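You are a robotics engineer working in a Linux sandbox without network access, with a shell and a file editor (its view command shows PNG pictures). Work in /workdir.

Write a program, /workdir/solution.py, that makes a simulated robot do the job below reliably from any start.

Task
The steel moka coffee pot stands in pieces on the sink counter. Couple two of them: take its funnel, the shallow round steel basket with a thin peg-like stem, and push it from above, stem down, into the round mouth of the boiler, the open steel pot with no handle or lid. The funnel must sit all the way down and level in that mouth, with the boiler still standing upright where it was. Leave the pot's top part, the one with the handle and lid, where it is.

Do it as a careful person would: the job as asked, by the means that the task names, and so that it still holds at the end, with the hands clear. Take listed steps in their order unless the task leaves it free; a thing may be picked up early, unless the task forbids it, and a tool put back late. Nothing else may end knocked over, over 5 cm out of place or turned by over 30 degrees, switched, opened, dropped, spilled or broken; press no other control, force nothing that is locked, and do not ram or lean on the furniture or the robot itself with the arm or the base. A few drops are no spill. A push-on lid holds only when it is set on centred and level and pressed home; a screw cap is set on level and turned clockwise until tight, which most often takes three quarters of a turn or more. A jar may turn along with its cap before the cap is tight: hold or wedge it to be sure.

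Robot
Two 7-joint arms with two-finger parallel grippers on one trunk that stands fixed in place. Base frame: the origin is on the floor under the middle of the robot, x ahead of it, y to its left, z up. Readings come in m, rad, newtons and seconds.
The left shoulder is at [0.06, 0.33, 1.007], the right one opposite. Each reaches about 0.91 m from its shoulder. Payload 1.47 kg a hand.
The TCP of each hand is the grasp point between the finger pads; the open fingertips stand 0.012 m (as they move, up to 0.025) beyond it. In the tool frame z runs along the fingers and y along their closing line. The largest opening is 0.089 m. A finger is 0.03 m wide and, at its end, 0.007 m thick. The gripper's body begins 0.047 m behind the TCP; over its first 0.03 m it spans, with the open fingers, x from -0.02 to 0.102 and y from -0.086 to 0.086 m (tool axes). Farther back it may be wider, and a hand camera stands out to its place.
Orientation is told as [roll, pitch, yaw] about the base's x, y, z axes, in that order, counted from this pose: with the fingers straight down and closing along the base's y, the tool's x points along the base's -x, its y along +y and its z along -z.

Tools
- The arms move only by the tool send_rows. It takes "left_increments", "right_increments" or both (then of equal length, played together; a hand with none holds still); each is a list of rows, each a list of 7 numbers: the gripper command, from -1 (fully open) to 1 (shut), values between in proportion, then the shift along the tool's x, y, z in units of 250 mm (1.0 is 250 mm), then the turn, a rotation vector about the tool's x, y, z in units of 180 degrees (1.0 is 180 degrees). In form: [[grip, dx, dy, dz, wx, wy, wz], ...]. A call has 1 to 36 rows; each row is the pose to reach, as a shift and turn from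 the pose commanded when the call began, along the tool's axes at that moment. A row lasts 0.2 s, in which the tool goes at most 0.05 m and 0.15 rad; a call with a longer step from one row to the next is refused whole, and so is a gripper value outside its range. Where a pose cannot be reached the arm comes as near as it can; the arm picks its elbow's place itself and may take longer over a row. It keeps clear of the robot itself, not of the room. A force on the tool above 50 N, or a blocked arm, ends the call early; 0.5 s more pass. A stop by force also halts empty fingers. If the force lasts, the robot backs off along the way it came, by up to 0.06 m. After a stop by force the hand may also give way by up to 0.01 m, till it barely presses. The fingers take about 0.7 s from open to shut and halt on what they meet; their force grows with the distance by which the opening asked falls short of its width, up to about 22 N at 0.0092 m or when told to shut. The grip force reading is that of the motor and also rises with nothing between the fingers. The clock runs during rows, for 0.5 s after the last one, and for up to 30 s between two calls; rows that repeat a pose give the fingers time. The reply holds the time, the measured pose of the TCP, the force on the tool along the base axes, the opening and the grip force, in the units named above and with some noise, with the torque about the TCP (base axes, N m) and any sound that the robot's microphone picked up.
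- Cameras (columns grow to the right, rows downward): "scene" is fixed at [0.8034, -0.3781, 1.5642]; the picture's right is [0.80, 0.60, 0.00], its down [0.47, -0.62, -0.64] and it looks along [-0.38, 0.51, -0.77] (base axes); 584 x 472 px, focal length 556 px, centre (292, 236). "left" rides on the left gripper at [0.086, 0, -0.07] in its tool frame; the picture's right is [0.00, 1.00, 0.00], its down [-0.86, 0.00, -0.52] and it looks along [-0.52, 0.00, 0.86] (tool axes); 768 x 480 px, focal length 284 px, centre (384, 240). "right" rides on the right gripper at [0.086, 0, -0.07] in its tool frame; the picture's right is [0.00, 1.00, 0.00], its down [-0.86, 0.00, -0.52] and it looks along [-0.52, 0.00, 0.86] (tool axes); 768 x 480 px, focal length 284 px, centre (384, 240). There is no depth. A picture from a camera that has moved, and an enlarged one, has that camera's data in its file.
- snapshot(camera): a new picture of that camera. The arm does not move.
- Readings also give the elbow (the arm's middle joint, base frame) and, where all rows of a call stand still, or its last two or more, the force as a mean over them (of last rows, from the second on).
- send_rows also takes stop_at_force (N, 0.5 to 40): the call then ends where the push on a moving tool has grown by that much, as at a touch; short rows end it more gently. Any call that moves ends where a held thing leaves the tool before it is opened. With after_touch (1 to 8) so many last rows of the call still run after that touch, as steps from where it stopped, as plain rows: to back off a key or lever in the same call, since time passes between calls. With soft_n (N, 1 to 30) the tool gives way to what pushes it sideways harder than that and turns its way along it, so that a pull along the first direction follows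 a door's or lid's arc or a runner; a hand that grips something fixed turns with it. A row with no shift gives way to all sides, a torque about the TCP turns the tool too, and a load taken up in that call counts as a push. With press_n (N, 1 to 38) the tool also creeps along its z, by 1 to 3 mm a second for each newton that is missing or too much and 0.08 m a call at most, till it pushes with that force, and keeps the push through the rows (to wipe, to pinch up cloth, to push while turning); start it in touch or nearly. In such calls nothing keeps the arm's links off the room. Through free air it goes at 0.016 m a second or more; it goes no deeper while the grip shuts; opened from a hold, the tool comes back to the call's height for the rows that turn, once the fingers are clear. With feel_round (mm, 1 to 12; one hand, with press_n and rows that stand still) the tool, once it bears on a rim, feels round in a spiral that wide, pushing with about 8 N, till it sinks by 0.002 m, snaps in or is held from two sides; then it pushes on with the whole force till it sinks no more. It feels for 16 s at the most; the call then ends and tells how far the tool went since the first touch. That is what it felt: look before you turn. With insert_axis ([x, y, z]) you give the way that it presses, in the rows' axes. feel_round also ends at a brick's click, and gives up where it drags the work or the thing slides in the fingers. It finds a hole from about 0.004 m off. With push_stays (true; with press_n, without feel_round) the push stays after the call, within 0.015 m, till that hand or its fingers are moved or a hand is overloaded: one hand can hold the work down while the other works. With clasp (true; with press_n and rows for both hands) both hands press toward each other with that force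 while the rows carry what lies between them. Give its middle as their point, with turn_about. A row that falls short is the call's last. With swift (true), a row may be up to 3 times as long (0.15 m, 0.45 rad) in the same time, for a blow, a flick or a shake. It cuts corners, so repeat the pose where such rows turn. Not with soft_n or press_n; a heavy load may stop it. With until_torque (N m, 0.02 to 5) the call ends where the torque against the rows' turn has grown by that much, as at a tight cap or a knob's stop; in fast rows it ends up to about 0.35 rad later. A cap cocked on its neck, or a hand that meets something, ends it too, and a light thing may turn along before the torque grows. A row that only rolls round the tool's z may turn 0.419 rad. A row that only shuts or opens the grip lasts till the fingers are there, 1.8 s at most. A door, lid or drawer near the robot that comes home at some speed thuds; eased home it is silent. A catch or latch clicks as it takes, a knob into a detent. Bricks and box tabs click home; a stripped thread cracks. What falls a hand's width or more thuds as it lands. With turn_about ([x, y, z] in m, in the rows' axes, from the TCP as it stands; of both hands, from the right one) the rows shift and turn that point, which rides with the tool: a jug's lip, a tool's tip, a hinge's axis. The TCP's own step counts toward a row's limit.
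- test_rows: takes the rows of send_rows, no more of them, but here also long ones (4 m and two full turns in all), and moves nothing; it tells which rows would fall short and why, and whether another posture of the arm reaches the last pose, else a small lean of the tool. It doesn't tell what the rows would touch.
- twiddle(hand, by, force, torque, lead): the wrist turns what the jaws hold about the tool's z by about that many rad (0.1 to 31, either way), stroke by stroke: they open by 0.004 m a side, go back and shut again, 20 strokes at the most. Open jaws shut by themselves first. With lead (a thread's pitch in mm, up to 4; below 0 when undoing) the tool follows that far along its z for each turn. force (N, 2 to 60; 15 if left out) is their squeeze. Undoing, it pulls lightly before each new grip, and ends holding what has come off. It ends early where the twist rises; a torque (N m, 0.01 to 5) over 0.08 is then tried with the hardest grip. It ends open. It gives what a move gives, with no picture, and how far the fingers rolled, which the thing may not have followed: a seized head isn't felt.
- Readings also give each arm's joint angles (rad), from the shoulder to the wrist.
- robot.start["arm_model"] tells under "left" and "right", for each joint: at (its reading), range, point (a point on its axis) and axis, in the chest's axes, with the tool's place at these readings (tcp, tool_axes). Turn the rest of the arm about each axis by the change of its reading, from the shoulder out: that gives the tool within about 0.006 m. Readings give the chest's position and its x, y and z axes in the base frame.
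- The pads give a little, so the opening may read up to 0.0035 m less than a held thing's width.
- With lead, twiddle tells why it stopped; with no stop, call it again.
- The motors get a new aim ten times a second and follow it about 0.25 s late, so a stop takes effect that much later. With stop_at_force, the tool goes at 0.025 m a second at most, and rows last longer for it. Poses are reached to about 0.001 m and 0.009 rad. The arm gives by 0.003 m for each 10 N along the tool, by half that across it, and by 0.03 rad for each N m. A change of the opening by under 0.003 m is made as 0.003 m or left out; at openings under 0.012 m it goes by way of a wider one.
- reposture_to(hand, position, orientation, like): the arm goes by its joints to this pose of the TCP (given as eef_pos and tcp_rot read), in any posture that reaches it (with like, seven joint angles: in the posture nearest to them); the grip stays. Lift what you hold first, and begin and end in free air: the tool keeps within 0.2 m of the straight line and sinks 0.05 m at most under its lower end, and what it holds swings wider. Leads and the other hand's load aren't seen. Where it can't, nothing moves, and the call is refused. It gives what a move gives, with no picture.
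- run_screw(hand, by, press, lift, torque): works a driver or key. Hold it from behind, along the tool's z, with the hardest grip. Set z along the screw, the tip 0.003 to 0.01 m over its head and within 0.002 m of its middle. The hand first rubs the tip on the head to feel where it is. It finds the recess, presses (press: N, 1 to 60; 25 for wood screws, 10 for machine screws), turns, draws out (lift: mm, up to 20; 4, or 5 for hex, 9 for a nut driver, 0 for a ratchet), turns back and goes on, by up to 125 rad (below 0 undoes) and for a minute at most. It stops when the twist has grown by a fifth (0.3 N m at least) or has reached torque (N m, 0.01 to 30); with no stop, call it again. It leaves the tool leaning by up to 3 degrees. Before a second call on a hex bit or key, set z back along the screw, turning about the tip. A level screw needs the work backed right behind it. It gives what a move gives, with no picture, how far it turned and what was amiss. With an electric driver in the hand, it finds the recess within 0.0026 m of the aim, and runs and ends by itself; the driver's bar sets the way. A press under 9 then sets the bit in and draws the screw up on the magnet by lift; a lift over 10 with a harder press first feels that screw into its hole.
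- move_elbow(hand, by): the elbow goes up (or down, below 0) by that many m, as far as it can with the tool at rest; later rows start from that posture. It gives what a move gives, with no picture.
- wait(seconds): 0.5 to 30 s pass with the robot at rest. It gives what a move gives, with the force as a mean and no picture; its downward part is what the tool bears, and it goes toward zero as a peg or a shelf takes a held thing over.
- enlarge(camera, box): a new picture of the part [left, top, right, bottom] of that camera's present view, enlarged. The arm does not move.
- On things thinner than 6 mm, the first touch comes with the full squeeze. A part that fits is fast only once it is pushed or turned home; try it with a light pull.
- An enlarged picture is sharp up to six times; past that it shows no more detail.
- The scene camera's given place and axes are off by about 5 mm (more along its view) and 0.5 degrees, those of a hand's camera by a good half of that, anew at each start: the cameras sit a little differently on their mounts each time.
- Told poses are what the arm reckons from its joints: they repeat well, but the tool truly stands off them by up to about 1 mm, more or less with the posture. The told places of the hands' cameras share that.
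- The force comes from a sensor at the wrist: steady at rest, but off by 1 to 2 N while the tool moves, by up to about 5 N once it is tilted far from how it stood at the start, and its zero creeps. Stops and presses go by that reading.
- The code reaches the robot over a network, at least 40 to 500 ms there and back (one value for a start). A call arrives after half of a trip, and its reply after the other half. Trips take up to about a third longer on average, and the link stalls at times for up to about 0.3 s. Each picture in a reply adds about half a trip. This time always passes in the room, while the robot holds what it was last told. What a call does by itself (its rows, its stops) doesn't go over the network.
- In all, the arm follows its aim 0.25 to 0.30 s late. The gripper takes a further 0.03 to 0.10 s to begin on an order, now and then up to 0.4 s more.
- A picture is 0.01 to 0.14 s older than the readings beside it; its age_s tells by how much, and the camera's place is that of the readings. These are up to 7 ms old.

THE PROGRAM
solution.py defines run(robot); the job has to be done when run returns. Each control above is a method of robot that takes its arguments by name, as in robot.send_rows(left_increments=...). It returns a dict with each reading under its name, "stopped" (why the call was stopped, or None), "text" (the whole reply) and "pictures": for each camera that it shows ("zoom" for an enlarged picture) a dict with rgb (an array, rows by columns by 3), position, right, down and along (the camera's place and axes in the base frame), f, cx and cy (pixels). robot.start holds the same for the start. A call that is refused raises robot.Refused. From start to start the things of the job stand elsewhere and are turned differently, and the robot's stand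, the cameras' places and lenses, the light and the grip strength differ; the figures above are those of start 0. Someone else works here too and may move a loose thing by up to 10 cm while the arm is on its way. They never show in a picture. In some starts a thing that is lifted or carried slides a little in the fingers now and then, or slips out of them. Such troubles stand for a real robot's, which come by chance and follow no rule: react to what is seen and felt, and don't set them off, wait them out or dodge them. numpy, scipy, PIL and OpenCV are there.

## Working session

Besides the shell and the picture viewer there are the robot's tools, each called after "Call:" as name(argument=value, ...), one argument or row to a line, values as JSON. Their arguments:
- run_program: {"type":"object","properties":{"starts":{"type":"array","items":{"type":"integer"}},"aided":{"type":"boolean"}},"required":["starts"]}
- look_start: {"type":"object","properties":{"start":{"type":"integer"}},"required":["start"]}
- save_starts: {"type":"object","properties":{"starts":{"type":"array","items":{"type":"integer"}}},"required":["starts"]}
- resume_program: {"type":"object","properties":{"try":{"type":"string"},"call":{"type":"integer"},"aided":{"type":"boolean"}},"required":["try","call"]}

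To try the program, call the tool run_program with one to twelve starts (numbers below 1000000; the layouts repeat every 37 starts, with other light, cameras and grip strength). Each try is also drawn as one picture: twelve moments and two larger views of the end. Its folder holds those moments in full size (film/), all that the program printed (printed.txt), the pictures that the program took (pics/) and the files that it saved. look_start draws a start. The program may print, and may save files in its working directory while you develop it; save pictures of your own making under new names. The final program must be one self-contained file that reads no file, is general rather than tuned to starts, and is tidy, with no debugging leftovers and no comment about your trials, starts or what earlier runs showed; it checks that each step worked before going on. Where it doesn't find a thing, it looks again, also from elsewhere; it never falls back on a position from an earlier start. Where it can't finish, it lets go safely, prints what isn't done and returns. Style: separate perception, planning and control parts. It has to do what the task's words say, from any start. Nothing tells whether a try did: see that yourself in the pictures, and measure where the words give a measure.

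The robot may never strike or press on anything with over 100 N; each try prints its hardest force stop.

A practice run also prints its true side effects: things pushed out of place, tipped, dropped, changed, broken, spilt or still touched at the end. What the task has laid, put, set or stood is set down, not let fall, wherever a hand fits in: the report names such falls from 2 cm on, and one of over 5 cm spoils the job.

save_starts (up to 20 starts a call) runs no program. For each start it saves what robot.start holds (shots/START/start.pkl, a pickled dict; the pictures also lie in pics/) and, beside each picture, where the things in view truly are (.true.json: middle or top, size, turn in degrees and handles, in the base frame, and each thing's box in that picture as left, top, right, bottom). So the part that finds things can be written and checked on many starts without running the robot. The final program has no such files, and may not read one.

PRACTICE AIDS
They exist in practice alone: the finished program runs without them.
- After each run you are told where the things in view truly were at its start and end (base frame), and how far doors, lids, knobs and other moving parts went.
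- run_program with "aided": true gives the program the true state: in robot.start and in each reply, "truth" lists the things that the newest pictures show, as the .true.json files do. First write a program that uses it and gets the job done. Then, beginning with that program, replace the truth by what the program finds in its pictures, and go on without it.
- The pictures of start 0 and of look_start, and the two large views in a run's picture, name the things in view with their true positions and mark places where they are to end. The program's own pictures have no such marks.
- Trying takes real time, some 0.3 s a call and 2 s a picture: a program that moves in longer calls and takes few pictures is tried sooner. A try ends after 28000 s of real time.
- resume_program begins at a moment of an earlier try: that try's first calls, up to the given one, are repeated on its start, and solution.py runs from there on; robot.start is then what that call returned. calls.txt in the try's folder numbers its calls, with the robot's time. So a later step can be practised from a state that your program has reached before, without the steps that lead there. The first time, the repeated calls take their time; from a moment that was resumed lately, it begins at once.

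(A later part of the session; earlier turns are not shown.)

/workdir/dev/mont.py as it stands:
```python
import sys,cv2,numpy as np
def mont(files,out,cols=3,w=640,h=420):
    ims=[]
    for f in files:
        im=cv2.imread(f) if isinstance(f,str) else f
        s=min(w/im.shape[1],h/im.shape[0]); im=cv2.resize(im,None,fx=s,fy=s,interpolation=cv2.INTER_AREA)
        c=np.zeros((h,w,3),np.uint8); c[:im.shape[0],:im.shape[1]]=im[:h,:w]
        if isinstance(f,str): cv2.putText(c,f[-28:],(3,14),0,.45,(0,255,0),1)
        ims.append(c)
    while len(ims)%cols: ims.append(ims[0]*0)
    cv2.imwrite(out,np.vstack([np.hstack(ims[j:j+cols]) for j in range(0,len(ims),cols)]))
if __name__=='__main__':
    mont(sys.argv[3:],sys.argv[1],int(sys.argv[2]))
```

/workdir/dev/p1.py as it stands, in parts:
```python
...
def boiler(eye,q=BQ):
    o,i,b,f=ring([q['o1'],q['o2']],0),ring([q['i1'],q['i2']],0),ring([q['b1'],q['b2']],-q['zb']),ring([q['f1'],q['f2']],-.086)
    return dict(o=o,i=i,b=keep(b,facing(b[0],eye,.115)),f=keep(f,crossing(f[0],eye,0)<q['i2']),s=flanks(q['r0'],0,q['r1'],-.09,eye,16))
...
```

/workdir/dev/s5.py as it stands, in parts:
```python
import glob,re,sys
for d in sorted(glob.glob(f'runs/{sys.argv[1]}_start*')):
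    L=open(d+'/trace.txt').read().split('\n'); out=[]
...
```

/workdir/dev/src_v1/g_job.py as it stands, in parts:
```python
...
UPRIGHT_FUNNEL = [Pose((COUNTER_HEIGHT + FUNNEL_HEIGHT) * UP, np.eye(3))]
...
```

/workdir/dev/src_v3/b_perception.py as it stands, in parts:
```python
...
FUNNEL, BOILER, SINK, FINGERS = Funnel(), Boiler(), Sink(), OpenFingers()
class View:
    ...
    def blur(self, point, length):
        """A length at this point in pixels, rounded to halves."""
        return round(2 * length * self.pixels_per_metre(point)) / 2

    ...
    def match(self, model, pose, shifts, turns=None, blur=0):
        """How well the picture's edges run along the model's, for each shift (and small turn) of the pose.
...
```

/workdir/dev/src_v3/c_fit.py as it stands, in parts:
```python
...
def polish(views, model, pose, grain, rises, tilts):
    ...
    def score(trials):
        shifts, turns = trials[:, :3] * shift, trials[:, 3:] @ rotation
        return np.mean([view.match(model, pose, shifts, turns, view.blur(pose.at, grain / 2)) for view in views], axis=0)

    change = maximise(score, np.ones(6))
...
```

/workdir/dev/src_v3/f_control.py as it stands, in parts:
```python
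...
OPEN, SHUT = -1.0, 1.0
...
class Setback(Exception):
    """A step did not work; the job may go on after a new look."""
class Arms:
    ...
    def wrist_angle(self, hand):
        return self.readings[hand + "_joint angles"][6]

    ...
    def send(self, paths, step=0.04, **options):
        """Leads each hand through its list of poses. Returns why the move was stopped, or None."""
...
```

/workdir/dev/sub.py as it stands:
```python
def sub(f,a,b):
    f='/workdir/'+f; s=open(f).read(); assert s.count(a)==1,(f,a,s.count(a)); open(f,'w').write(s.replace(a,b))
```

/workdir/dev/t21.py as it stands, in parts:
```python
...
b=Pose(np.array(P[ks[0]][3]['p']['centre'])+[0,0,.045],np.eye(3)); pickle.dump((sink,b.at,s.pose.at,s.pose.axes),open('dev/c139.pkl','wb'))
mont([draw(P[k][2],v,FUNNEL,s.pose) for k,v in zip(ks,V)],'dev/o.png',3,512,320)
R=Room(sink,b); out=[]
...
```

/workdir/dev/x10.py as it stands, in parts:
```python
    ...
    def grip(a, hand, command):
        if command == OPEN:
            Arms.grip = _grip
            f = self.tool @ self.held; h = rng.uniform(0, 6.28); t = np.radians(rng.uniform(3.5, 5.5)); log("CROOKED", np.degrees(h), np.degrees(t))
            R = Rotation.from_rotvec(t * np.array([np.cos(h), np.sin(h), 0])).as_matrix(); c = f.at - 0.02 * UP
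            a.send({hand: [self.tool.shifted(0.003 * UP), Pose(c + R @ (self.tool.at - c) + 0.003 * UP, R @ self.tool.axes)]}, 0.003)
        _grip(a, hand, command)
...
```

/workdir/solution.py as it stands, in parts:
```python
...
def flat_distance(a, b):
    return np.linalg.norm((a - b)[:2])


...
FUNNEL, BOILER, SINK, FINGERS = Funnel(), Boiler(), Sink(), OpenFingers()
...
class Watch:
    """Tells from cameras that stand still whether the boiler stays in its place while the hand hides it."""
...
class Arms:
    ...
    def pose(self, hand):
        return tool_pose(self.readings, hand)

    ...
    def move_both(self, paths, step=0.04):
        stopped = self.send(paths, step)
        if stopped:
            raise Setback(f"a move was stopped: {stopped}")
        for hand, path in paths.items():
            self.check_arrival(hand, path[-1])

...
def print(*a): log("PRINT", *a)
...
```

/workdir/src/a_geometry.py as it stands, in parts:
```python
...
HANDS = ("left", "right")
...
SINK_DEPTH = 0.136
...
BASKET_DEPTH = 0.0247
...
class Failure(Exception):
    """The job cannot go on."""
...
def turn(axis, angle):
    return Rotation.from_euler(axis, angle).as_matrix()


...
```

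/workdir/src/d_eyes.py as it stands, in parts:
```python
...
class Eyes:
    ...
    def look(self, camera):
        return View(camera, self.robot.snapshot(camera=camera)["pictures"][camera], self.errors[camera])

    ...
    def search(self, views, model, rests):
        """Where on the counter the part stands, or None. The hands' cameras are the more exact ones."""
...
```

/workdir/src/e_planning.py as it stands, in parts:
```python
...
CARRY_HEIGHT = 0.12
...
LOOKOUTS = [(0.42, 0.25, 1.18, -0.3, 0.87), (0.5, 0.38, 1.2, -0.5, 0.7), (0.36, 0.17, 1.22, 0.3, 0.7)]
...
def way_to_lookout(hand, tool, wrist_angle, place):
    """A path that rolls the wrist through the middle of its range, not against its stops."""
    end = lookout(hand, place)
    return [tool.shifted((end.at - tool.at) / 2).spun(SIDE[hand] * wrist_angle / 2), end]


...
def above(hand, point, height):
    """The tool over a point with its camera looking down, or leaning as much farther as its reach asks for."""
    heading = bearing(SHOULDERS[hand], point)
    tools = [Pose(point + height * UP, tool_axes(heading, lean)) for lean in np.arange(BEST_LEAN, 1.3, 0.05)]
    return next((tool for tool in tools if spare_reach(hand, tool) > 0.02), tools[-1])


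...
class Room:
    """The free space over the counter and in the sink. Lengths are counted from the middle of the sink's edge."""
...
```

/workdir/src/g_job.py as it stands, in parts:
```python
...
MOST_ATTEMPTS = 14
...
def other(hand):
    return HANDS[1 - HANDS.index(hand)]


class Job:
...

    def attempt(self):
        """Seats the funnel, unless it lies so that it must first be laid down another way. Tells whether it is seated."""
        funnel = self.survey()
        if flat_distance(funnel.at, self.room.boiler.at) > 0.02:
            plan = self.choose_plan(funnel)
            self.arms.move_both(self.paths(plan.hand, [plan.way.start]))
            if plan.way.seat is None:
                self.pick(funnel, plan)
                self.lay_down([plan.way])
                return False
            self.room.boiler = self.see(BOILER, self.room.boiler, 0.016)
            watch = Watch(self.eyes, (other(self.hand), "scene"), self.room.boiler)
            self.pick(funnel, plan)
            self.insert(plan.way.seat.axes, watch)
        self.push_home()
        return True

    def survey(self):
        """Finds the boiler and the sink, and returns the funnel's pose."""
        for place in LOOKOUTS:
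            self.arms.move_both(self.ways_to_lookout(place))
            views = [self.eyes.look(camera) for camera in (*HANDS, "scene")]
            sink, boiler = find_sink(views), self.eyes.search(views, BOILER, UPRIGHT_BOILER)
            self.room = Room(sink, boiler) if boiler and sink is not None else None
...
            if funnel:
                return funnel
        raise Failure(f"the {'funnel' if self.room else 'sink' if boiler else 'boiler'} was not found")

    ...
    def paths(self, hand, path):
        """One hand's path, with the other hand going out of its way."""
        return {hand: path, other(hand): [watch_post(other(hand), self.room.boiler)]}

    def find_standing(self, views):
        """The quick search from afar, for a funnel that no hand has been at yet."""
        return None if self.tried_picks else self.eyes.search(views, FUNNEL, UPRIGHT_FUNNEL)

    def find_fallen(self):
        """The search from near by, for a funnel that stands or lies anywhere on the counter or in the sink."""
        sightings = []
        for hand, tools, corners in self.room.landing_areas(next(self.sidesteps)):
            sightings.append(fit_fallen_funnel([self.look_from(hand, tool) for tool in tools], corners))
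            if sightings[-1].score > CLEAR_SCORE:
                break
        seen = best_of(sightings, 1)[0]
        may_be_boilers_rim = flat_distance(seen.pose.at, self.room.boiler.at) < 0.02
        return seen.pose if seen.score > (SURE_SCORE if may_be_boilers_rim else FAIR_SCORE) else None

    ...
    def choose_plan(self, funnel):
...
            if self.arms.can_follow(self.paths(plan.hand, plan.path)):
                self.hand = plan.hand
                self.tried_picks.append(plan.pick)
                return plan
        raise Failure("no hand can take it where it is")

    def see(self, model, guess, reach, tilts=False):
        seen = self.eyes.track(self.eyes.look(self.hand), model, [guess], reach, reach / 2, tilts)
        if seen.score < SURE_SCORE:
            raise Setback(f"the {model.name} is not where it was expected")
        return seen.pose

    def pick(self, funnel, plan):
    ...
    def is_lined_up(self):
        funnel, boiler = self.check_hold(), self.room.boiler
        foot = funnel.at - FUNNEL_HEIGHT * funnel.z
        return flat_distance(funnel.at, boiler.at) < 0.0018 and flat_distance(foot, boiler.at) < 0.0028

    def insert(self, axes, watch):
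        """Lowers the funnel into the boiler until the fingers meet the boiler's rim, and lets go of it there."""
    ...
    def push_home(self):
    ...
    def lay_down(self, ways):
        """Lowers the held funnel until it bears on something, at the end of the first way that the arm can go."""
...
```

```bash
cd /workdir && python - <<'E'
exec(open('dev/sub.py').read())
f='src/g_job.py'
s=open(f).read(); a=s.index('    def attempt('); b=s.index('    def survey(')
s=s[:a]+'''    def attempt(self):
        """Seats the funnel, or lays it down another way if no grasp suits the boiler. Tells whether it is seated."""
        funnel = self.survey()
        if self.is_in_boiler(funnel):
            self.arms.move_both(self.paths(self.hand, [above(self.hand, funnel.at, CARRY_HEIGHT)]))
        else:
            plan = self.choose_plan(funnel)
            self.arms.move_both(self.paths(self.hand, [plan.way.start]))
            if plan.way.seat is None:
                self.pick(funnel, plan)
                self.lay_down([plan.way])
                return False
            self.room.boiler = self.see(BOILER, self.room.boiler, 0.016)
            watch = Watch(self.eyes, (other(self.hand), "scene"), self.room.boiler)
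            self.pick(funnel, plan)
            self.insert(plan.way.seat.axes, watch)
        self.push_home()
        return True

    def is_in_boiler(self, funnel):
        return flat_distance(funnel.at, self.room.boiler.at) < 0.02

'''+s[b:]
open(f,'w').write(s)
sub(f,'''        may_be_boilers_rim = flat_distance(seen.pose.at, self.room.boiler.at) < 0.02
''','''        may_be_boilers_rim = self.is_in_boiler(seen.pose)
''')
E
dev/build.sh; awk 'length>120{print FILENAME": "FNR": "length}' src/*.py; python -m pyflakes solution.py 2>&1 | head; python - <<'E'
import re
s=open('/workdir/solution.py').read()
names=set(re.findall(r'^\s*def (\w+)',s,re.M))|set(re.findall(r'\b[A-Z][A-Z_]{2,}\b',s))
print([n for n in names if len(re.findall(r'\b'+n+r'\b',s))<2])
E
sed -n '/^class Room/,/^def all_grasps/p' src/e_planning.py; cat src/g_job.py
```

```text
1077 solution.py
src/c_fit.py: 28: 121
src/e_planning.py: 107: 121
src/e_planning.py: 110: 121
python3.13: No module named pyflakes
['INTER_LINEAR', '__matmul__']
class Room:
    """The free space over the counter and in the sink. Lengths are counted from the middle of the sink's edge."""

    WALL = 0.245
    SINK_LIP, SINK_ROUNDING = 0.006, 0.07
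    # Upright cylinders (x, y, radius, bottom, top) round the tap, its spout, the kettle, the pot's top and the sponge.
    KEEP_OUT = [(0.195, 0.017, 0.045, 0.17, 0.41), (0.115, 0.025, 0.05, 0.32, 0.41), (0.14, -0.52, 0.085, 0, 0.24),
                (0.015, -0.742, 0.07, 0, 0.16), (-0.163, -0.821, 0.05, 0, 0.035)]
    # Where a fallen funnel may lie: the hand that looks, the places it looks down from, and two corners.
    LANDING_AREAS = [
        ("left", [(-0.2, -0.45, 0.27), (-0.14, -0.3, 0.27), (-0.2, -0.15, 0.25)], [(-0.215, -0.58, 0), (0.24, 0.22, 0)]),
        ("left", [(-0.06, -0.09, 0.13), (-0.15, 0, 0.15), (-0.07, 0.08, 0.13)],
         [(-0.14, -0.14, -SINK_DEPTH), (0.14, 0.14, -SINK_DEPTH)]),
        ("right", [(-0.2, -0.75, 0.27), (-0.14, -0.62, 0.28), (-0.2, -0.5, 0.27)], [(-0.215, -0.9, 0), (0.1, -0.48, 0)])]
    FREE_SPOTS = [(-0.06, -0.29, 0), (0.03, -0.29, 0), (-0.06, -0.37, 0), (-0.06, -0.45, 0), (-0.06, -0.53, 0)]

    def __init__(self, sink, boiler):
        self.sink, self.boiler = sink, boiler

    def gaps(self, points):
        """How far each point is from the nearest obstacle."""
        x, y, z = (points - self.sink).T
        inset = (1 - sink_radius(points - self.sink)) * SINK_HALF_SIZE.mean() - self.SINK_LIP
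        bowl = self.SINK_ROUNDING - np.hypot(np.maximum(self.SINK_ROUNDING - inset, 0),
                                             np.maximum(self.SINK_ROUNDING - SINK_DEPTH - z, 0))
        gaps = [np.where(z > 0, np.hypot(z, np.maximum(inset, 0)), bowl), self.WALL - x]
        boiler = (*(self.boiler.at - self.sink)[:2], BOILER_RADIUS, 0, BOILER_HEIGHT)
        for middle_x, middle_y, radius, bottom, top in self.KEEP_OUT + [boiler]:
            gaps.append(np.max([np.hypot(x - middle_x, y - middle_y) - radius, bottom - z, z - top], axis=0))
        return np.min(gaps, axis=0)

    def allows(self, hand, *path, slack=0.0):
        """Whether the arm reaches these poses, with the hand's balls nowhere deeper than `slack` in an obstacle."""
        return (all(spare_reach(hand, tool) > 0.015 for tool in path)
                and all(np.all(self.gaps(tool.place(HAND_BALLS[:, :3])) > HAND_BALLS[:, 3] - slack)
                        for tool in chain(path, steps_along(path, 0.03))))

    def rests(self):
        """Ways for the funnel to lie on the counter, clear of the boiler, as (spot, heading of its mouth)."""
        headings = np.pi + np.array([-0.5, 0.5, -1, 1, 0, -1.5, 1.5, -2.3, 2.3, np.pi])
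        for spot, heading in product(self.sink + self.FREE_SPOTS, headings):
            outline = resting_funnel(spot, heading, LYING_TILT).place(FUNNEL_OUTLINE)
            if all(flat_distance(point, self.boiler.at) > BOILER_RADIUS + 0.06 for point in outline):
                yield spot, heading

    def landing_areas(self, aside):
        """For each area the hand, its poses for the pictures (moved aside as asked) and the two corners."""
        for hand, points, corners in self.LANDING_AREAS:
            tools = [Pose(point + aside, tool_axes(0, BEST_LEAN)) for point in self.sink + points]
            yield hand, tools, self.sink + corners


@dataclass
class Grasp:
    """A way to hold the funnel: its pose in the tool's frame, and the width between the jaws."""
    held: Pose
    width: float
    suits_boiler: bool
    cost: float


def all_grasps():


# ----------------------------------------------------------------------------------------------------
# The job
# ----------------------------------------------------------------------------------------------------

MOST_ATTEMPTS = 14
LEVEL_TILT = np.radians(5)
SHUT_FINGERTIP = np.array([-0.015, 0, 0.0245])


def other(hand):
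    return HANDS[1 - HANDS.index(hand)]


class Job:
    def __init__(self, robot):
        self.arms, self.eyes = Arms(robot), Eyes(robot)
        self.hand = HANDS[0]
        self.room = self.held = None
        self.tried_picks = []
        self.sidesteps = cycle(SIDESTEPS)

    @property
    def tool(self):
        return self.arms.pose(self.hand)

    def do(self):
        for _ in range(MOST_ATTEMPTS):
            try:
                if self.attempt():
                    return
            except Setback as setback:
                print(f"Looking again, as {setback}.")
            self.let_go()
        raise Failure("several attempts did not get it there")

    def attempt(self):
        """Seats the funnel, or lays it down another way if no grasp suits the boiler. Tells whether it is seated."""
        funnel = self.survey()
        if self.is_in_boiler(funnel):
            self.arms.move_both(self.paths(self.hand, [above(self.hand, funnel.at, CARRY_HEIGHT)]))
        else:
            plan = self.choose_plan(funnel)
            self.arms.move_both(self.paths(self.hand, [plan.way.start]))
            if plan.way.seat is None:
                self.pick(funnel, plan)
                self.lay_down([plan.way])
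                return False
            self.room.boiler = self.see(BOILER, self.room.boiler, 0.016)
            watch = Watch(self.eyes, (other(self.hand), "scene"), self.room.boiler)
            self.pick(funnel, plan)
            self.insert(plan.way.seat.axes, watch)
        self.push_home()
        return True

    def is_in_boiler(self, funnel):
        return flat_distance(funnel.at, self.room.boiler.at) < 0.02

    def survey(self):
        """Finds the boiler and the sink, and returns the funnel's pose."""
        for place in LOOKOUTS:
            self.arms.move_both(self.ways_to_lookout(place))
            views = [self.eyes.look(camera) for camera in (*HANDS, "scene")]
            sink, boiler = find_sink(views), self.eyes.search(views, BOILER, UPRIGHT_BOILER)
            self.room = Room(sink, boiler) if boiler and sink is not None else None
            funnel = self.room and (self.find_standing(views) or self.find_fallen())
            if funnel:
                return funnel
        raise Failure(f"the {'funnel' if self.room else 'sink' if boiler else 'boiler'} was not found")

    def ways_to_lookout(self, place):
        return {hand: way_to_lookout(hand, self.arms.pose(hand), self.arms.wrist_angle(hand), place) for hand in HANDS}

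    def paths(self, hand, path):
        """One hand's path, with the other hand going out of its way."""
        return {hand: path, other(hand): [watch_post(other(hand), self.room.boiler)]}

    def find_standing(self, views):
        """The quick search from afar, for a funnel that no hand has been at yet."""
        return None if self.tried_picks else self.eyes.search(views, FUNNEL, UPRIGHT_FUNNEL)

    def find_fallen(self):
        """The search from near by, for a funnel that stands or lies anywhere on the counter or in the sink."""
        sightings = []
        for hand, tools, corners in self.room.landing_areas(next(self.sidesteps)):
            sightings.append(fit_fallen_funnel([self.look_from(hand, tool) for tool in tools], corners))
            if sightings[-1].score > CLEAR_SCORE:
                break
        seen = best_of(sightings, 1)[0]
        may_be_boilers_rim = self.is_in_boiler(seen.pose)
        return seen.pose if seen.score > (SURE_SCORE if may_be_boilers_rim else FAIR_SCORE) else None

    def look_from(self, hand, tool):
        self.arms.send(self.paths(hand, [tool]))
        return self.eyes.look(hand)

    def choose_plan(self, funnel):
        for plan in islice(Planner(self.room).plans(funnel, self.tried_picks), 150):
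            if self.arms.can_follow(self.paths(plan.hand, plan.path)):
                self.hand = plan.hand
                self.tried_picks.append(plan.pick)
                return plan
        raise Failure("no hand can take it where it is")

    def see(self, model, guess, reach, tilts=False):
        seen = self.eyes.track(self.eyes.look(self.hand), model, [guess], reach, reach / 2, tilts)
        if seen.score < SURE_SCORE:
            raise Setback(f"the {model.name} is not where it was expected")
        return seen.pose

    def pick(self, funnel, plan):
        hand, aim = self.hand, plan.pick
        self.arms.move(hand, lifted(aim))
        try:
            self.descend(backed_off(aim, CARRY_HEIGHT))
            for far, near, reach in ((CARRY_HEIGHT, 0.05, 0.013), (0.05, 0, 0.005)):
                seen = self.see(FUNNEL, funnel, reach, tilts=funnel.tilt > 0)
                funnel, aim = seen, following(aim, funnel, seen)
                self.descend(backed_off(aim, far), backed_off(aim, near))
            self.held = self.tool.inverse() @ funnel
            self.arms.grip(hand, SHUT)
            self.check_width(plan.grasp.width)
        except Setback:
            self.arms.grip(hand, OPEN)
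            raise
        self.arms.move(hand, backed_off(aim, CARRY_HEIGHT), lifted(aim), step=0.025)
        self.check_width(plan.grasp.width)

    def descend(self, *path):
        self.arms.creep(self.hand, *path)
        self.arms.check_arrival(self.hand, path[-1])

    def check_width(self, width):
        if abs(self.arms.width(self.hand) - width) > 0.007:
            raise Setback("the funnel is not between the fingers")

    def check_hold(self):
        """Measures how the funnel sits in the fingers, and returns its pose in the room."""
        self.check_width(2 * FUNNEL_BORE)
        guesses = [self.tool @ pose for pose in slid_poses(self.held)]
        seen = self.eyes.track(self.eyes.look(self.hand), FUNNEL, guesses, 0.006, 0.004, True)
        if seen.score < FAIR_SCORE:
            raise Setback("the funnel is not seen in the fingers")
        self.held = self.tool.inverse() @ seen.pose
        return seen.pose

    def is_lined_up(self):
        funnel, boiler = self.check_hold(), self.room.boiler
        foot = funnel.at - FUNNEL_HEIGHT * funnel.z
        return flat_distance(funnel.at, boiler.at) < 0.0018 and flat_distance(foot, boiler.at) < 0.0028

    def insert(self, axes, watch):
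        """Lowers the funnel into the boiler until the fingers meet the boiler's rim, and lets go of it there."""
        hand, seat = self.hand, Pose(self.room.boiler.at, axes)
        self.check_hold()
        self.arms.move(hand, holding(self.held, seat.shifted(CARRY_HEIGHT * UP)), step=0.035)
        self.check_hold()
        if not watch.sees_no_change():
            raise Setback("the boiler has been moved")
        for _ in range(6):
            aim = holding(self.held, seat)
            aim = aim.at_height(max(seat.at[2] + fingertip_drop(aim, 0.018), aim.at[2]) + 0.008)
            if not self.arms.creep(hand, aim.at_height(self.tool.at[2]), aim):
                self.arms.move(hand, self.tool.shifted(0.01 * UP))
                self.check_hold()
            elif self.is_lined_up() and self.arms.touch(hand, 0.016, force=3):
                self.arms.move(hand, self.tool.shifted(0.001 * UP))
                if self.is_lined_up():
                    self.arms.grip(hand, OPEN)
                    return
        raise Setback("the funnel does not go into the boiler")

    def look_into_boiler(self):
        """Rises over the boiler, and returns the pose of the funnel in it."""
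        boiler = self.room.boiler
        self.arms.move(self.hand, self.tool.at_height(max(self.tool.at[2], boiler.at[2] + 0.05)),
                       above(self.hand, boiler.at, 0.075), step=0.025)
        view = self.eyes.look(self.hand)
        boiler = self.eyes.track(view, BOILER, [boiler], 0.015, 0.004)
        funnel = self.eyes.track(view, FUNNEL, [boiler.pose], 0.006, tilts=True)
        if min(boiler.score, funnel.score) < SURE_SCORE or flat_distance(funnel.pose.at, boiler.pose.at) > 0.0055:
            raise Setback("the funnel is not seen in the boiler")
        self.room.boiler = boiler.pose
        return funnel.pose

    def press(self, funnel):
        """Pushes on the floor of the basket with shut fingers, and draws a leaning funnel upright by it.

        Tells whether that floor is all the way down.
        """
        hand = self.hand
        self.arms.grip(hand, SHUT)
        aim = above(hand, funnel.at, 0)
        aim = aim.shifted(-aim.axes @ SHUT_FINGERTIP)
        self.arms.move(hand, aim.shifted(0.02 * UP), step=0.012)
        touched = self.arms.touch(hand, 0.055, force=6)
        depth = funnel.at[2] - self.tool.place(SHUT_FINGERTIP)[2]
        if touched and funnel.tilt > LEVEL_TILT / 2:
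            upright = (FUNNEL_HEIGHT - BASKET_DEPTH) * (UP - funnel.z)
            self.arms.move(hand, self.tool.shifted(upright - 0.001 * UP), step=0.002)
        self.arms.move(hand, self.tool.at_height(aim.at[2] + 0.04), step=0.02)
        self.arms.grip(hand, OPEN)
        return touched and depth > BASKET_DEPTH - 0.005

    def push_home(self):
        funnel = self.look_into_boiler()
        for _ in range(3):
            is_down = self.press(funnel)
            funnel = self.look_into_boiler()
            if is_down and funnel.tilt < LEVEL_TILT:
                return
        raise Failure("it stays " + ("tilted" if is_down else "high") + " in the boiler's mouth when pushed")

    def lay_down(self, ways):
        """Lowers the held funnel until it bears on something, at the end of the first way that the arm can go."""
        path = next((way.path for way in ways if self.arms.can_follow({self.hand: way.path})), None)
        try:
            if path:
                self.arms.move(self.hand, *path[:-1], step=0.035)
                self.descend(path[-1].shifted(0.025 * UP))
        except Setback as setback:
            print(f"The free spot was not reached, as {setback}.")
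        if self.arms.holds_something(self.hand):
            self.arms.touch(self.hand, self.tool.at[2] - COUNTER_HEIGHT + SINK_DEPTH, force=3)
            self.arms.grip(self.hand, OPEN)

    def let_go(self):
        """Lays down what the hand still holds, and raises the open hand."""
        hand = self.hand
        if self.arms.holds_something(hand):
            self.arms.send({hand: [lifted(self.tool)]}, step=0.025)
            views = [self.eyes.look(camera) for camera in (other(hand), "scene")]
            self.room.boiler = self.eyes.search(views, BOILER, UPRIGHT_BOILER) or self.room.boiler
            self.lay_down(islice(Planner(self.room).ways_down(hand, self.held), 20))
        self.arms.send({hand: [lifted(self.tool)]}, step=0.02)
        self.arms.grip(hand, OPEN)

    def withdraw(self):
        self.arms.send(self.ways_to_lookout(LOOKOUTS[0]))


def run(robot):
    job = Job(robot)
    try:
        job.do()
        print("The funnel sits all the way down and level in the boiler.")
    except (Failure, robot.Refused) as failure:
        print(f"Not done: the funnel is not seated in the boiler, as {failure}.")
        job.let_go()
    job.withdraw()
```

```bash
cd /workdir && python - <<'E'
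exec(open('dev/sub.py').read())
f='src/g_job.py'
sub(f,'''        for _ in range(MOST_ATTEMPTS):
            try:
                if self.attempt():
''','''        for number in range(MOST_ATTEMPTS):
            try:
                if self.attempt(untouched=number == 0):
''')
sub(f,'def attempt(self):','def attempt(self, untouched):')
sub(f,'funnel = self.survey()','funnel = self.survey(untouched)')
sub(f,'''    def survey(self):
        """Finds the boiler and the sink, and returns the funnel's pose."""
        for place in LOOKOUTS:
            self.arms.move_both(self.ways_to_lookout(place))
''','''    def survey(self, untouched):
        """Finds the boiler and the sink, and returns the funnel's pose. An untouched funnel is likely to stand."""
        for place in LOOKOUTS:
            self.go_to_lookout(place)
''')
sub(f,'''            self.room = Room(sink, boiler) if boiler and sink is not None else None
            funnel = self.room and (self.find_standing(views) or self.find_fallen())
            if funnel:
                return funnel
        raise Failure(f"the {'funnel' if self.room else 'sink' if boiler else 'boiler'} was not found")

    def ways_to_lookout(self, place):
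        return {hand: way_to_lookout(hand, self.arms.pose(hand), self.arms.wrist_angle(hand), place) for hand in HANDS}
''','''            missing = "boiler" if boiler is None else "sink" if sink is None else "funnel"
            if missing == "funnel":
                self.room = Room(sink, boiler)
                standing = self.eyes.search(views, FUNNEL, UPRIGHT_FUNNEL) if untouched else None
                funnel = standing or self.find_fallen()
                if funnel:
                    return funnel
        raise Failure(f"the {missing} was not found")

    def go_to_lookout(self, place):
        arms = self.arms
        arms.send({hand: way_to_lookout(hand, arms.pose(hand), arms.wrist_angle(hand), place) for hand in HANDS})
''')
sub(f,'''    def find_standing(self, views):
        """The quick search from afar, for a funnel that no hand has been at yet."""
        return None if self.tried_picks else self.eyes.search(views, FUNNEL, UPRIGHT_FUNNEL)

''','')
sub(f,'''    def choose_plan(self, funnel):
''','''    def choose_plan(self, funnel):
        """The best plan that the arm can follow. Its hand becomes the working one."""
''')
sub(f,'''    def see(self, model, guess, reach, tilts=False):
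''','''    def see(self, model, guess, reach, tilts=False):
        """The part's pose near the guess, measured with the working hand's camera."""
''')
sub(f,'''    def pick(self, funnel, plan):
''','''    def pick(self, funnel, plan):
        """Comes down on the funnel, with two more looks on the way, takes it and lifts it."""
''')
sub(f,'''    def is_lined_up(self):
''','''    def is_lined_up(self):
        """Whether both the rim and the foot of the held funnel are on the boiler's axis."""
''')
sub(f,'''        self.arms.grip(hand, OPEN)
        return touched and depth > BASKET_DEPTH - 0.005
''','''        self.arms.grip(hand, OPEN)
        if not touched:
            raise Setback("no funnel is felt in the boiler")
        return depth > BASKET_DEPTH - 0.005
''')
sub(f,'''    def push_home(self):
''','''    def push_home(self):
        """Pushes the funnel in the boiler until it is felt to be down and seen to be level."""
''')
sub(f,'''
    def withdraw(self):
        self.arms.send(self.ways_to_lookout(LOOKOUTS[0]))
''','')
sub(f,'    job.withdraw()','    job.go_to_lookout(LOOKOUTS[0])')
sub(f,'''class Job:
''','''class Job:
    """Looks, plans and acts in turn. After any setback it empties the hand and begins again with a new look."""

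''')
f='src/e_planning.py'
s=open(f).read(); a=s.index('    LANDING_AREAS = ['); b=s.index('    FREE_SPOTS')
s=s[:a]+'''    LANDING_AREAS = [("left", [(-0.2, -0.45, 0.27), (-0.14, -0.3, 0.27), (-0.2, -0.15, 0.25)],
                      [(-0.215, -0.58, 0), (0.24, 0.22, 0)]),
                     ("left", [(-0.06, -0.09, 0.13), (-0.15, 0, 0.15), (-0.07, 0.08, 0.13)],
                      [(-0.14, -0.14, -SINK_DEPTH), (0.14, 0.14, -SINK_DEPTH)]),
                     ("right", [(-0.2, -0.75, 0.27), (-0.14, -0.62, 0.28), (-0.2, -0.5, 0.27)],
                      [(-0.215, -0.9, 0), (0.1, -0.48, 0)])]
'''+s[b:]
open(f,'w').write(s)
sub('src/c_fit.py','''        return np.mean([view.match(model, pose, shifts, turns, view.blur(pose.at, grain / 2)) for view in views], axis=0)
''','''        matches = [view.match(model, pose, shifts, turns, view.blur(pose.at, grain / 2)) for view in views]
        return np.mean(matches, axis=0)
''')
E
dev/build.sh; awk 'length>120{print FILENAME": "FNR": "length}' src/*.py; cp -r src dev/src_v4
```

```text
1085 solution.py
```

Call:
run_program(
  starts=[222,223,224,225,226,227,228,229,230,231,232,233],
)

```text
start 222: the program ran to its end; ended at 75 s after 48 calls; force stops 0; side effects: none; picture: runs/031_start222/film.png
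truly, at the start (base frame, m): moka funnel middle [0.673, 0.134, 0.893], turned -71.0 degrees; moka pot middle [0.673, -0.131, 0.895], turned -10.0 degrees; sponge middle [0.581, -0.429, 0.87]
truly, at the end (base frame, m): moka funnel middle [0.674, -0.13, 0.897], turned -96.0 degrees; sponge middle [0.581, -0.429, 0.87]; moka lid middle [0.75, -0.35, 0.976], turned to -0.0 degrees (shut 0.0, open 100.0); moka pot middle [0.673, -0.131, 0.895], turned -10.0 degrees
truly, parts that move: moka lid turns from 0 (shut) to 100 (open) degrees: -0 at the start, -0 to -0 on the way, -0 at the end; kettle switch turns from 0 (shut) to 14 (open) degrees: 0 at the start, 0 to 0 on the way, 0 at the end; kettle lid turns from 0 (shut) to 82 (open) degrees: -0 at the start, -0 to -0 on the way, -0 at the end
The funnel sits all the way down and level in the boiler.

start 223: the program ran to its end; ended at 79 s after 47 calls; force stops 0; side effects: none; picture: runs/031_start223/film.png
truly, at the start (base frame, m): moka funnel middle [0.73, -0.053, 0.893], turned 158.0 degrees; moka pot top [0.708, -0.226, 0.854], turned 131.0 degrees; sponge middle [0.631, -0.479, 0.87]; moka pot middle [0.708, -0.226, 0.895], turned 131.0 degrees
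truly, at the end (base frame, m): moka funnel middle [0.708, -0.225, 0.897], turned 155.0 degrees; moka pot top [0.708, -0.226, 0.854], turned 131.0 degrees; moka pot middle [0.708, -0.226, 0.895], turned 131.0 degrees; sponge middle [0.631, -0.479, 0.87]
truly, parts that move: moka lid turns from 0 (shut) to 100 (open) degrees: -0 at the start, -0 to -0 on the way, -0 at the end; kettle lid turns from 0 (shut) to 82 (open) degrees: -0 at the start, -0 to -0 on the way, -0 at the end; kettle switch turns from 0 (shut) to 14 (open) degrees: 0 at the start, 0 to 0 on the way, 0 at the end
The funnel sits all the way down and level in the boiler.

start 224: the program ran to its end; ended at 73 s after 48 calls; force stops 0; side effects: none; picture: runs/031_start224/film.png
truly, at the start (base frame, m): moka funnel middle [0.727, 0.081, 0.893], turned -41.0 degrees; moka pot top [0.764, -0.222, 0.854], turned 1.0 degrees; moka pot middle [0.764, -0.222, 0.895], turned 1.0 degrees; sponge middle [0.631, -0.479, 0.87]; front right burner knob middle [0.496, 0.885, 0.785], turned to 0.0 degrees (shut 0.0, open 160.0); burner cap middle [0.635, 0.95, 0.877], turned -90.0 degrees; moka lid middle [0.8, -0.4, 0.976], turned to -0.0 degrees (shut 0.0, open 100.0)
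truly, at the end (base frame, m): moka funnel middle [0.765, -0.221, 0.897], turned -55.0 degrees; moka pot top [0.764, -0.222, 0.854], turned 0.0 degrees; sponge middle [0.631, -0.479, 0.87]
truly, parts that move: front right burner knob turns from 0 (shut) to 160 (open) degrees: 0 at the start, 0 to 0 on the way, 0 at the end; moka lid turns from 0 (shut) to 100 (open) degrees: -0 at the start, -0 to -0 on the way, -0 at the end; kettle lid turns from 0 (shut) to 82 (open) degrees: -0 at the start, -0 to -0 on the way, -0 at the end; kettle switch turns from 0 (shut) to 14 (open) degrees: 0 at the start, 0 to 0 on the way, 0 at the end; sink tap turns from 0 (shut) to 120 (open) degrees: 0 at the start, 0 to 0 on the way, 0 at the end
The funnel sits all the way down and level in the boiler.

start 225: the program ran to its end; ended at 61 s after 50 calls; force stops 0; side effects: none; picture: runs/031_start225/film.png
truly, at the start (base frame, m): moka funnel middle [0.677, -0.013, 0.893], turned -144.0 degrees; moka pot middle [0.614, -0.172, 0.895], turned 13.0 degrees
truly, at the end (base frame, m): moka funnel middle [0.614, -0.172, 0.897], turned -142.0 degrees; moka pot top [0.614, -0.172, 0.854], turned 13.0 degrees; moka pot middle [0.614, -0.172, 0.895], turned 13.0 degrees; moka lid middle [0.7, -0.45, 0.976], turned to -0.0 degrees (shut 0.0, open 100.0); kettle lid middle [0.834, -0.228, 1.065], turned to -0.0 degrees (shut 0.0, open 82.0); sponge middle [0.531, -0.529, 0.87]
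truly, parts that move: moka lid turns from 0 (shut) to 100 (open) degrees: -0 at the start, -0 to -0 on the way, -0 at the end; kettle lid turns from 0 (shut) to 82 (open) degrees: -0 at the start, -0 to -0 on the way, -0 at the end; kettle switch turns from 0 (shut) to 14 (open) degrees: 0 at the start, 0 to 0 on the way, 0 at the end; sink tap turns from 0 (shut) to 120 (open) degrees: 0 at the start, 0 to 0 on the way, 0 at the end
The funnel sits all the way down and level in the boiler.

start 226: the program ran to its end; ended at 77 s after 47 calls; force stops 0; side effects: none; picture: runs/031_start226/film.png
truly, at the start (base frame, m): moka funnel middle [0.907, 0.181, 0.893], turned -90.0 degrees; sponge middle [0.631, -0.329, 0.87]
truly, at the end (base frame, m): moka funnel middle [0.745, 0.031, 0.897], turned -96.0 degrees; sponge middle [0.631, -0.329, 0.87]; moka lid middle [0.8, -0.25, 0.976], turned to -0.0 degrees (shut 0.0, open 100.0)
truly, parts that move: moka lid turns from 0 (shut) to 100 (open) degrees: -0 at the start, -0 to -0 on the way, -0 at the end; kettle lid turns from 0 (shut) to 82 (open) degrees: -0 at the start, -0 to -0 on the way, -0 at the end; kettle switch turns from 0 (shut) to 14 (open) degrees: 0 at the start, 0 to 0 on the way, 0 at the end; sink tap turns from 0 (shut) to 120 (open) degrees: 0 at the start, 0 to 0 on the way, 0 at the end
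The funnel sits all the way down and level in the boiler.

start 227: the program ran to its end; ended at 59 s after 48 calls; force stops 0; side effects: none; picture: runs/031_start227/film.png
truly, at the start (base frame, m): moka funnel middle [0.805, 0.235, 0.893], turned 177.0 degrees; moka pot middle [0.713, 0.004, 0.895], turned 117.0 degrees
truly, at the end (base frame, m): moka funnel middle [0.713, 0.005, 0.897], turned 147.0 degrees; sponge middle [0.631, -0.379, 0.87]; moka lid middle [0.8, -0.3, 0.976], turned to -0.0 degrees (shut 0.0, open 100.0)
truly, parts that move: moka lid turns from 0 (shut) to 100 (open) degrees: -0 at the start, -0 to -0 on the way, -0 at the end; kettle lid turns from 0 (shut) to 82 (open) degrees: -0 at the start, -0 to -0 on the way, -0 at the end; kettle switch turns from 0 (shut) to 14 (open) degrees: 0 at the start, 0 to 0 on the way, 0 at the end; sink tap turns from 0 (shut) to 120 (open) degrees: 0 at the start, 0 to 0 on the way, 0 at the end
The funnel sits all the way down and level in the boiler.

start 228: the program ran to its end; ended at 60 s after 48 calls; force stops 0; side effects: none; picture: runs/031_start228/film.png
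truly, at the start (base frame, m): moka funnel middle [0.783, 0.071, 0.893], turned -177.0 degrees; moka pot middle [0.655, -0.17, 0.897], turned 165.0 degrees; sponge middle [0.581, -0.429, 0.87]
truly, at the end (base frame, m): moka funnel middle [0.66, -0.171, 0.899], turned 165.0 degrees; moka pot middle [0.655, -0.17, 0.897], turned 165.0 degrees; sponge middle [0.581, -0.429, 0.87]; moka lid middle [0.75, -0.35, 0.976], turned to -0.0 degrees (shut 0.0, open 100.0)
truly, parts that move: moka lid turns from 0 (shut) to 100 (open) degrees: -0 at the start, -0 to -0 on the way, -0 at the end; kettle lid turns from 0 (shut) to 82 (open) degrees: -0 at the start, -0 to -0 on the way, -0 at the end; kettle switch turns from 0 (shut) to 14 (open) degrees: 0 at the start, 0 to 0 on the way, 0 at the end
The funnel sits all the way down and level in the boiler.

start 229: the program ran to its end; ended at 63 s after 48 calls; force stops 0; side effects: none; picture: runs/031_start229/film.png
truly, at the start (base frame, m): moka funnel middle [0.739, 0.084, 0.893], turned 70.0 degrees; moka pot top [0.664, -0.11, 0.854], turned -29.0 degrees; moka pot middle [0.664, -0.11, 0.895], turned -29.0 degrees
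truly, at the end (base frame, m): moka funnel middle [0.666, -0.108, 0.897], turned 48.0 degrees; moka pot middle [0.664, -0.11, 0.895], turned -29.0 degrees; moka lid middle [0.75, -0.4, 0.976], turned to -0.0 degrees (shut 0.0, open 100.0); sponge middle [0.581, -0.479, 0.87]
truly, parts that move: moka lid turns from 0 (shut) to 100 (open) degrees: -0 at the start, -0 to -0 on the way, -0 at the end; kettle lid turns from 0 (shut) to 82 (open) degrees: -0 at the start, -0 to -0 on the way, -0 at the end; kettle switch turns from 0 (shut) to 14 (open) degrees: 0 at the start, 0 to 0 on the way, 0 at the end; sink tap turns from 0 (shut) to 120 (open) degrees: 0 at the start, 0 to 0 on the way, 0 at the end
The funnel sits all the way down and level in the boiler.

start 230: the program ran to its end; ended at 68 s after 48 calls; force stops 0; side effects: none; picture: runs/031_start230/film.png
truly, at the start (base frame, m): moka funnel middle [0.844, 0.137, 0.893], turned 31.0 degrees; moka pot top [0.663, -0.128, 0.854], turned -136.0 degrees; moka pot middle [0.663, -0.128, 0.895], turned -136.0 degrees; sponge middle [0.581, -0.429, 0.87]
truly, at the end (base frame, m): moka funnel middle [0.663, -0.127, 0.897], turned 20.0 degrees; sponge middle [0.581, -0.429, 0.87]; moka lid middle [0.75, -0.35, 0.976], turned to -0.0 degrees (shut 0.0, open 100.0); moka pot middle [0.663, -0.128, 0.895], turned -136.0 degrees
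truly, parts that move: moka lid turns from 0 (shut) to 100 (open) degrees: -0 at the start, -0 to -0 on the way, -0 at the end; kettle lid turns from 0 (shut) to 82 (open) degrees: -0 at the start, -0 to -0 on the way, -0 at the end; kettle switch turns from 0 (shut) to 14 (open) degrees: 0 at the start, 0 to 0 on the way, 0 at the end
The funnel sits all the way down and level in the boiler.

start 231: the program ran to its end; ended at 63 s after 48 calls; force stops 0; side effects: none; picture: runs/031_start231/film.png
truly, at the start (base frame, m): moka funnel middle [0.719, 0.151, 0.893], turned -128.0 degrees; moka pot middle [0.725, -0.094, 0.895], turned 76.0 degrees
truly, at the end (base frame, m): moka funnel middle [0.726, -0.096, 0.897], turned -144.0 degrees; sponge middle [0.631, -0.429, 0.87]; moka lid middle [0.8, -0.35, 0.976], turned to -0.0 degrees (shut 0.0, open 100.0)
truly, parts that move: moka lid turns from 0 (shut) to 100 (open) degrees: -0 at the start, -0 to -0 on the way, -0 at the end; kettle switch turns from 0 (shut) to 14 (open) degrees: 0 at the start, 0 to 0 on the way, 0 at the end
The funnel sits all the way down and level in the boiler.

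start 232: the program ran to its end; ended at 74 s after 48 calls; force stops 0; side effects: none; picture: runs/031_start232/film.png
truly, at the start (base frame, m): moka funnel middle [0.696, 0.177, 0.893], turned -150.0 degrees; moka pot middle [0.688, -0.16, 0.895], turned 96.0 degrees; sponge middle [0.581, -0.379, 0.87]; moka lid middle [0.75, -0.3, 0.976], turned to -0.0 degrees (shut 0.0, open 100.0); moka top middle [0.775, -0.3, 0.909], turned 0.0 degrees
truly, at the end (base frame, m): moka funnel middle [0.688, -0.16, 0.897], turned -173.0 degrees; sponge middle [0.581, -0.379, 0.87]; moka lid middle [0.75, -0.3, 0.976], turned to -0.0 degrees (shut 0.0, open 100.0); moka pot middle [0.688, -0.16, 0.895], turned 96.0 degrees; moka top middle [0.775, -0.3, 0.909], turned 0.0 degrees
truly, parts that move: moka lid turns from 0 (shut) to 100 (open) degrees: -0 at the start, -0 to -0 on the way, -0 at the end; kettle lid turns from 0 (shut) to 82 (open) degrees: -0 at the start, -0 to -0 on the way, -0 at the end; kettle switch turns from 0 (shut) to 14 (open) degrees: 0 at the start, 0 to 0 on the way, 0 at the end
The funnel sits all the way down and level in the boiler.

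start 233: the program ran to its end; ended at 61 s after 48 calls; force stops 0; side effects: none; picture: runs/031_start233/film.png
truly, at the start (base frame, m): moka funnel middle [0.692, 0.075, 0.893], turned 57.0 degrees; moka pot middle [0.482, -0.035, 0.895], turned 11.0 degrees; kettle lid middle [0.684, -0.178, 1.065], turned to -0.0 degrees (shut 0.0, open 82.0); moka lid middle [0.55, -0.4, 0.976], turned to -0.0 degrees (shut 0.0, open 100.0); electric kettle middle [0.689, -0.205, 0.966], turned -80.0 degrees; moka top middle [0.575, -0.4, 0.909], turned 0.0 degrees; kettle base middle [0.682, -0.174, 0.862], turned -80.0 degrees; sponge middle [0.381, -0.479, 0.87]; blue cloth middle [0.68, -0.175, 0.851], its own corners [[0.577, -0.275, 0.851], [0.774, -0.28, 0.851], [0.78, -0.082, 0.853], [0.583, -0.076, 0.851]], 100% lying open; kettle switch middle [0.702, -0.277, 0.889], turned to 0.0 degrees (shut 0.0, open 14.0)
truly, at the end (base frame, m): moka funnel middle [0.481, -0.034, 0.897], turned 26.0 degrees; moka lid middle [0.55, -0.4, 0.976], turned to -0.0 degrees (shut 0.0, open 100.0); kettle lid middle [0.684, -0.178, 1.065], turned to -0.0 degrees (shut 0.0, open 82.0); moka top middle [0.575, -0.4, 0.909], turned 0.0 degrees; electric kettle middle [0.689, -0.205, 0.966], turned -80.0 degrees; moka pot middle [0.482, -0.035, 0.895], turned 11.0 degrees; sponge middle [0.381, -0.479, 0.87]; kettle switch middle [0.702, -0.277, 0.889], turned to 0.0 degrees (shut 0.0, open 14.0); kettle base middle [0.682, -0.174, 0.862], turned -80.0 degrees; blue cloth middle [0.68, -0.175, 0.851], its own corners [[0.577, -0.275, 0.851], [0.774, -0.28, 0.851], [0.78, -0.082, 0.853], [0.583, -0.076, 0.851]], 100% lying open
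truly, parts that move: kettle lid turns from 0 (shut) to 82 (open) degrees: -0 at the start, -0 to -0 on the way, -0 at the end; moka lid turns from 0 (shut) to 100 (open) degrees: -0 at the start, -0 to -0 on the way, -0 at the end; kettle switch turns from 0 (shut) to 14 (open) degrees: 0 at the start, 0 to 0 on the way, 0 at the end; sink tap turns from 0 (shut) to 120 (open) degrees: 0 at the start, 0 to 0 on the way, 0 at the end
The funnel sits all the way down and level in the boiler.
```

```bash
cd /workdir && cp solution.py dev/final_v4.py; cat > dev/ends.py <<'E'
import sys,glob,cv2,numpy as np; sys.path.insert(0,'dev')
from mont import mont
ims=[]
for d in sorted(glob.glob(f'runs/{sys.argv[1]}_start*')):
    f=sorted(glob.glob(d+'/pics/*.png'))[-1]; im=cv2.imread(f); h,w=im.shape[:2]
    im=im[max(0,h//2-150):h//2+110,w//2-150:w//2+150].copy(); cv2.putText(im,d[14:],(3,16),0,.6,(0,255,0),2); ims.append(im)
mont(ims,'dev/o.png',4,300,260)
E
python dev/ends.py 031; ls runs/031_start228/pics | tail -4
```

```text
046_left.json
046_left.png
054_left.json
054_left.png
```

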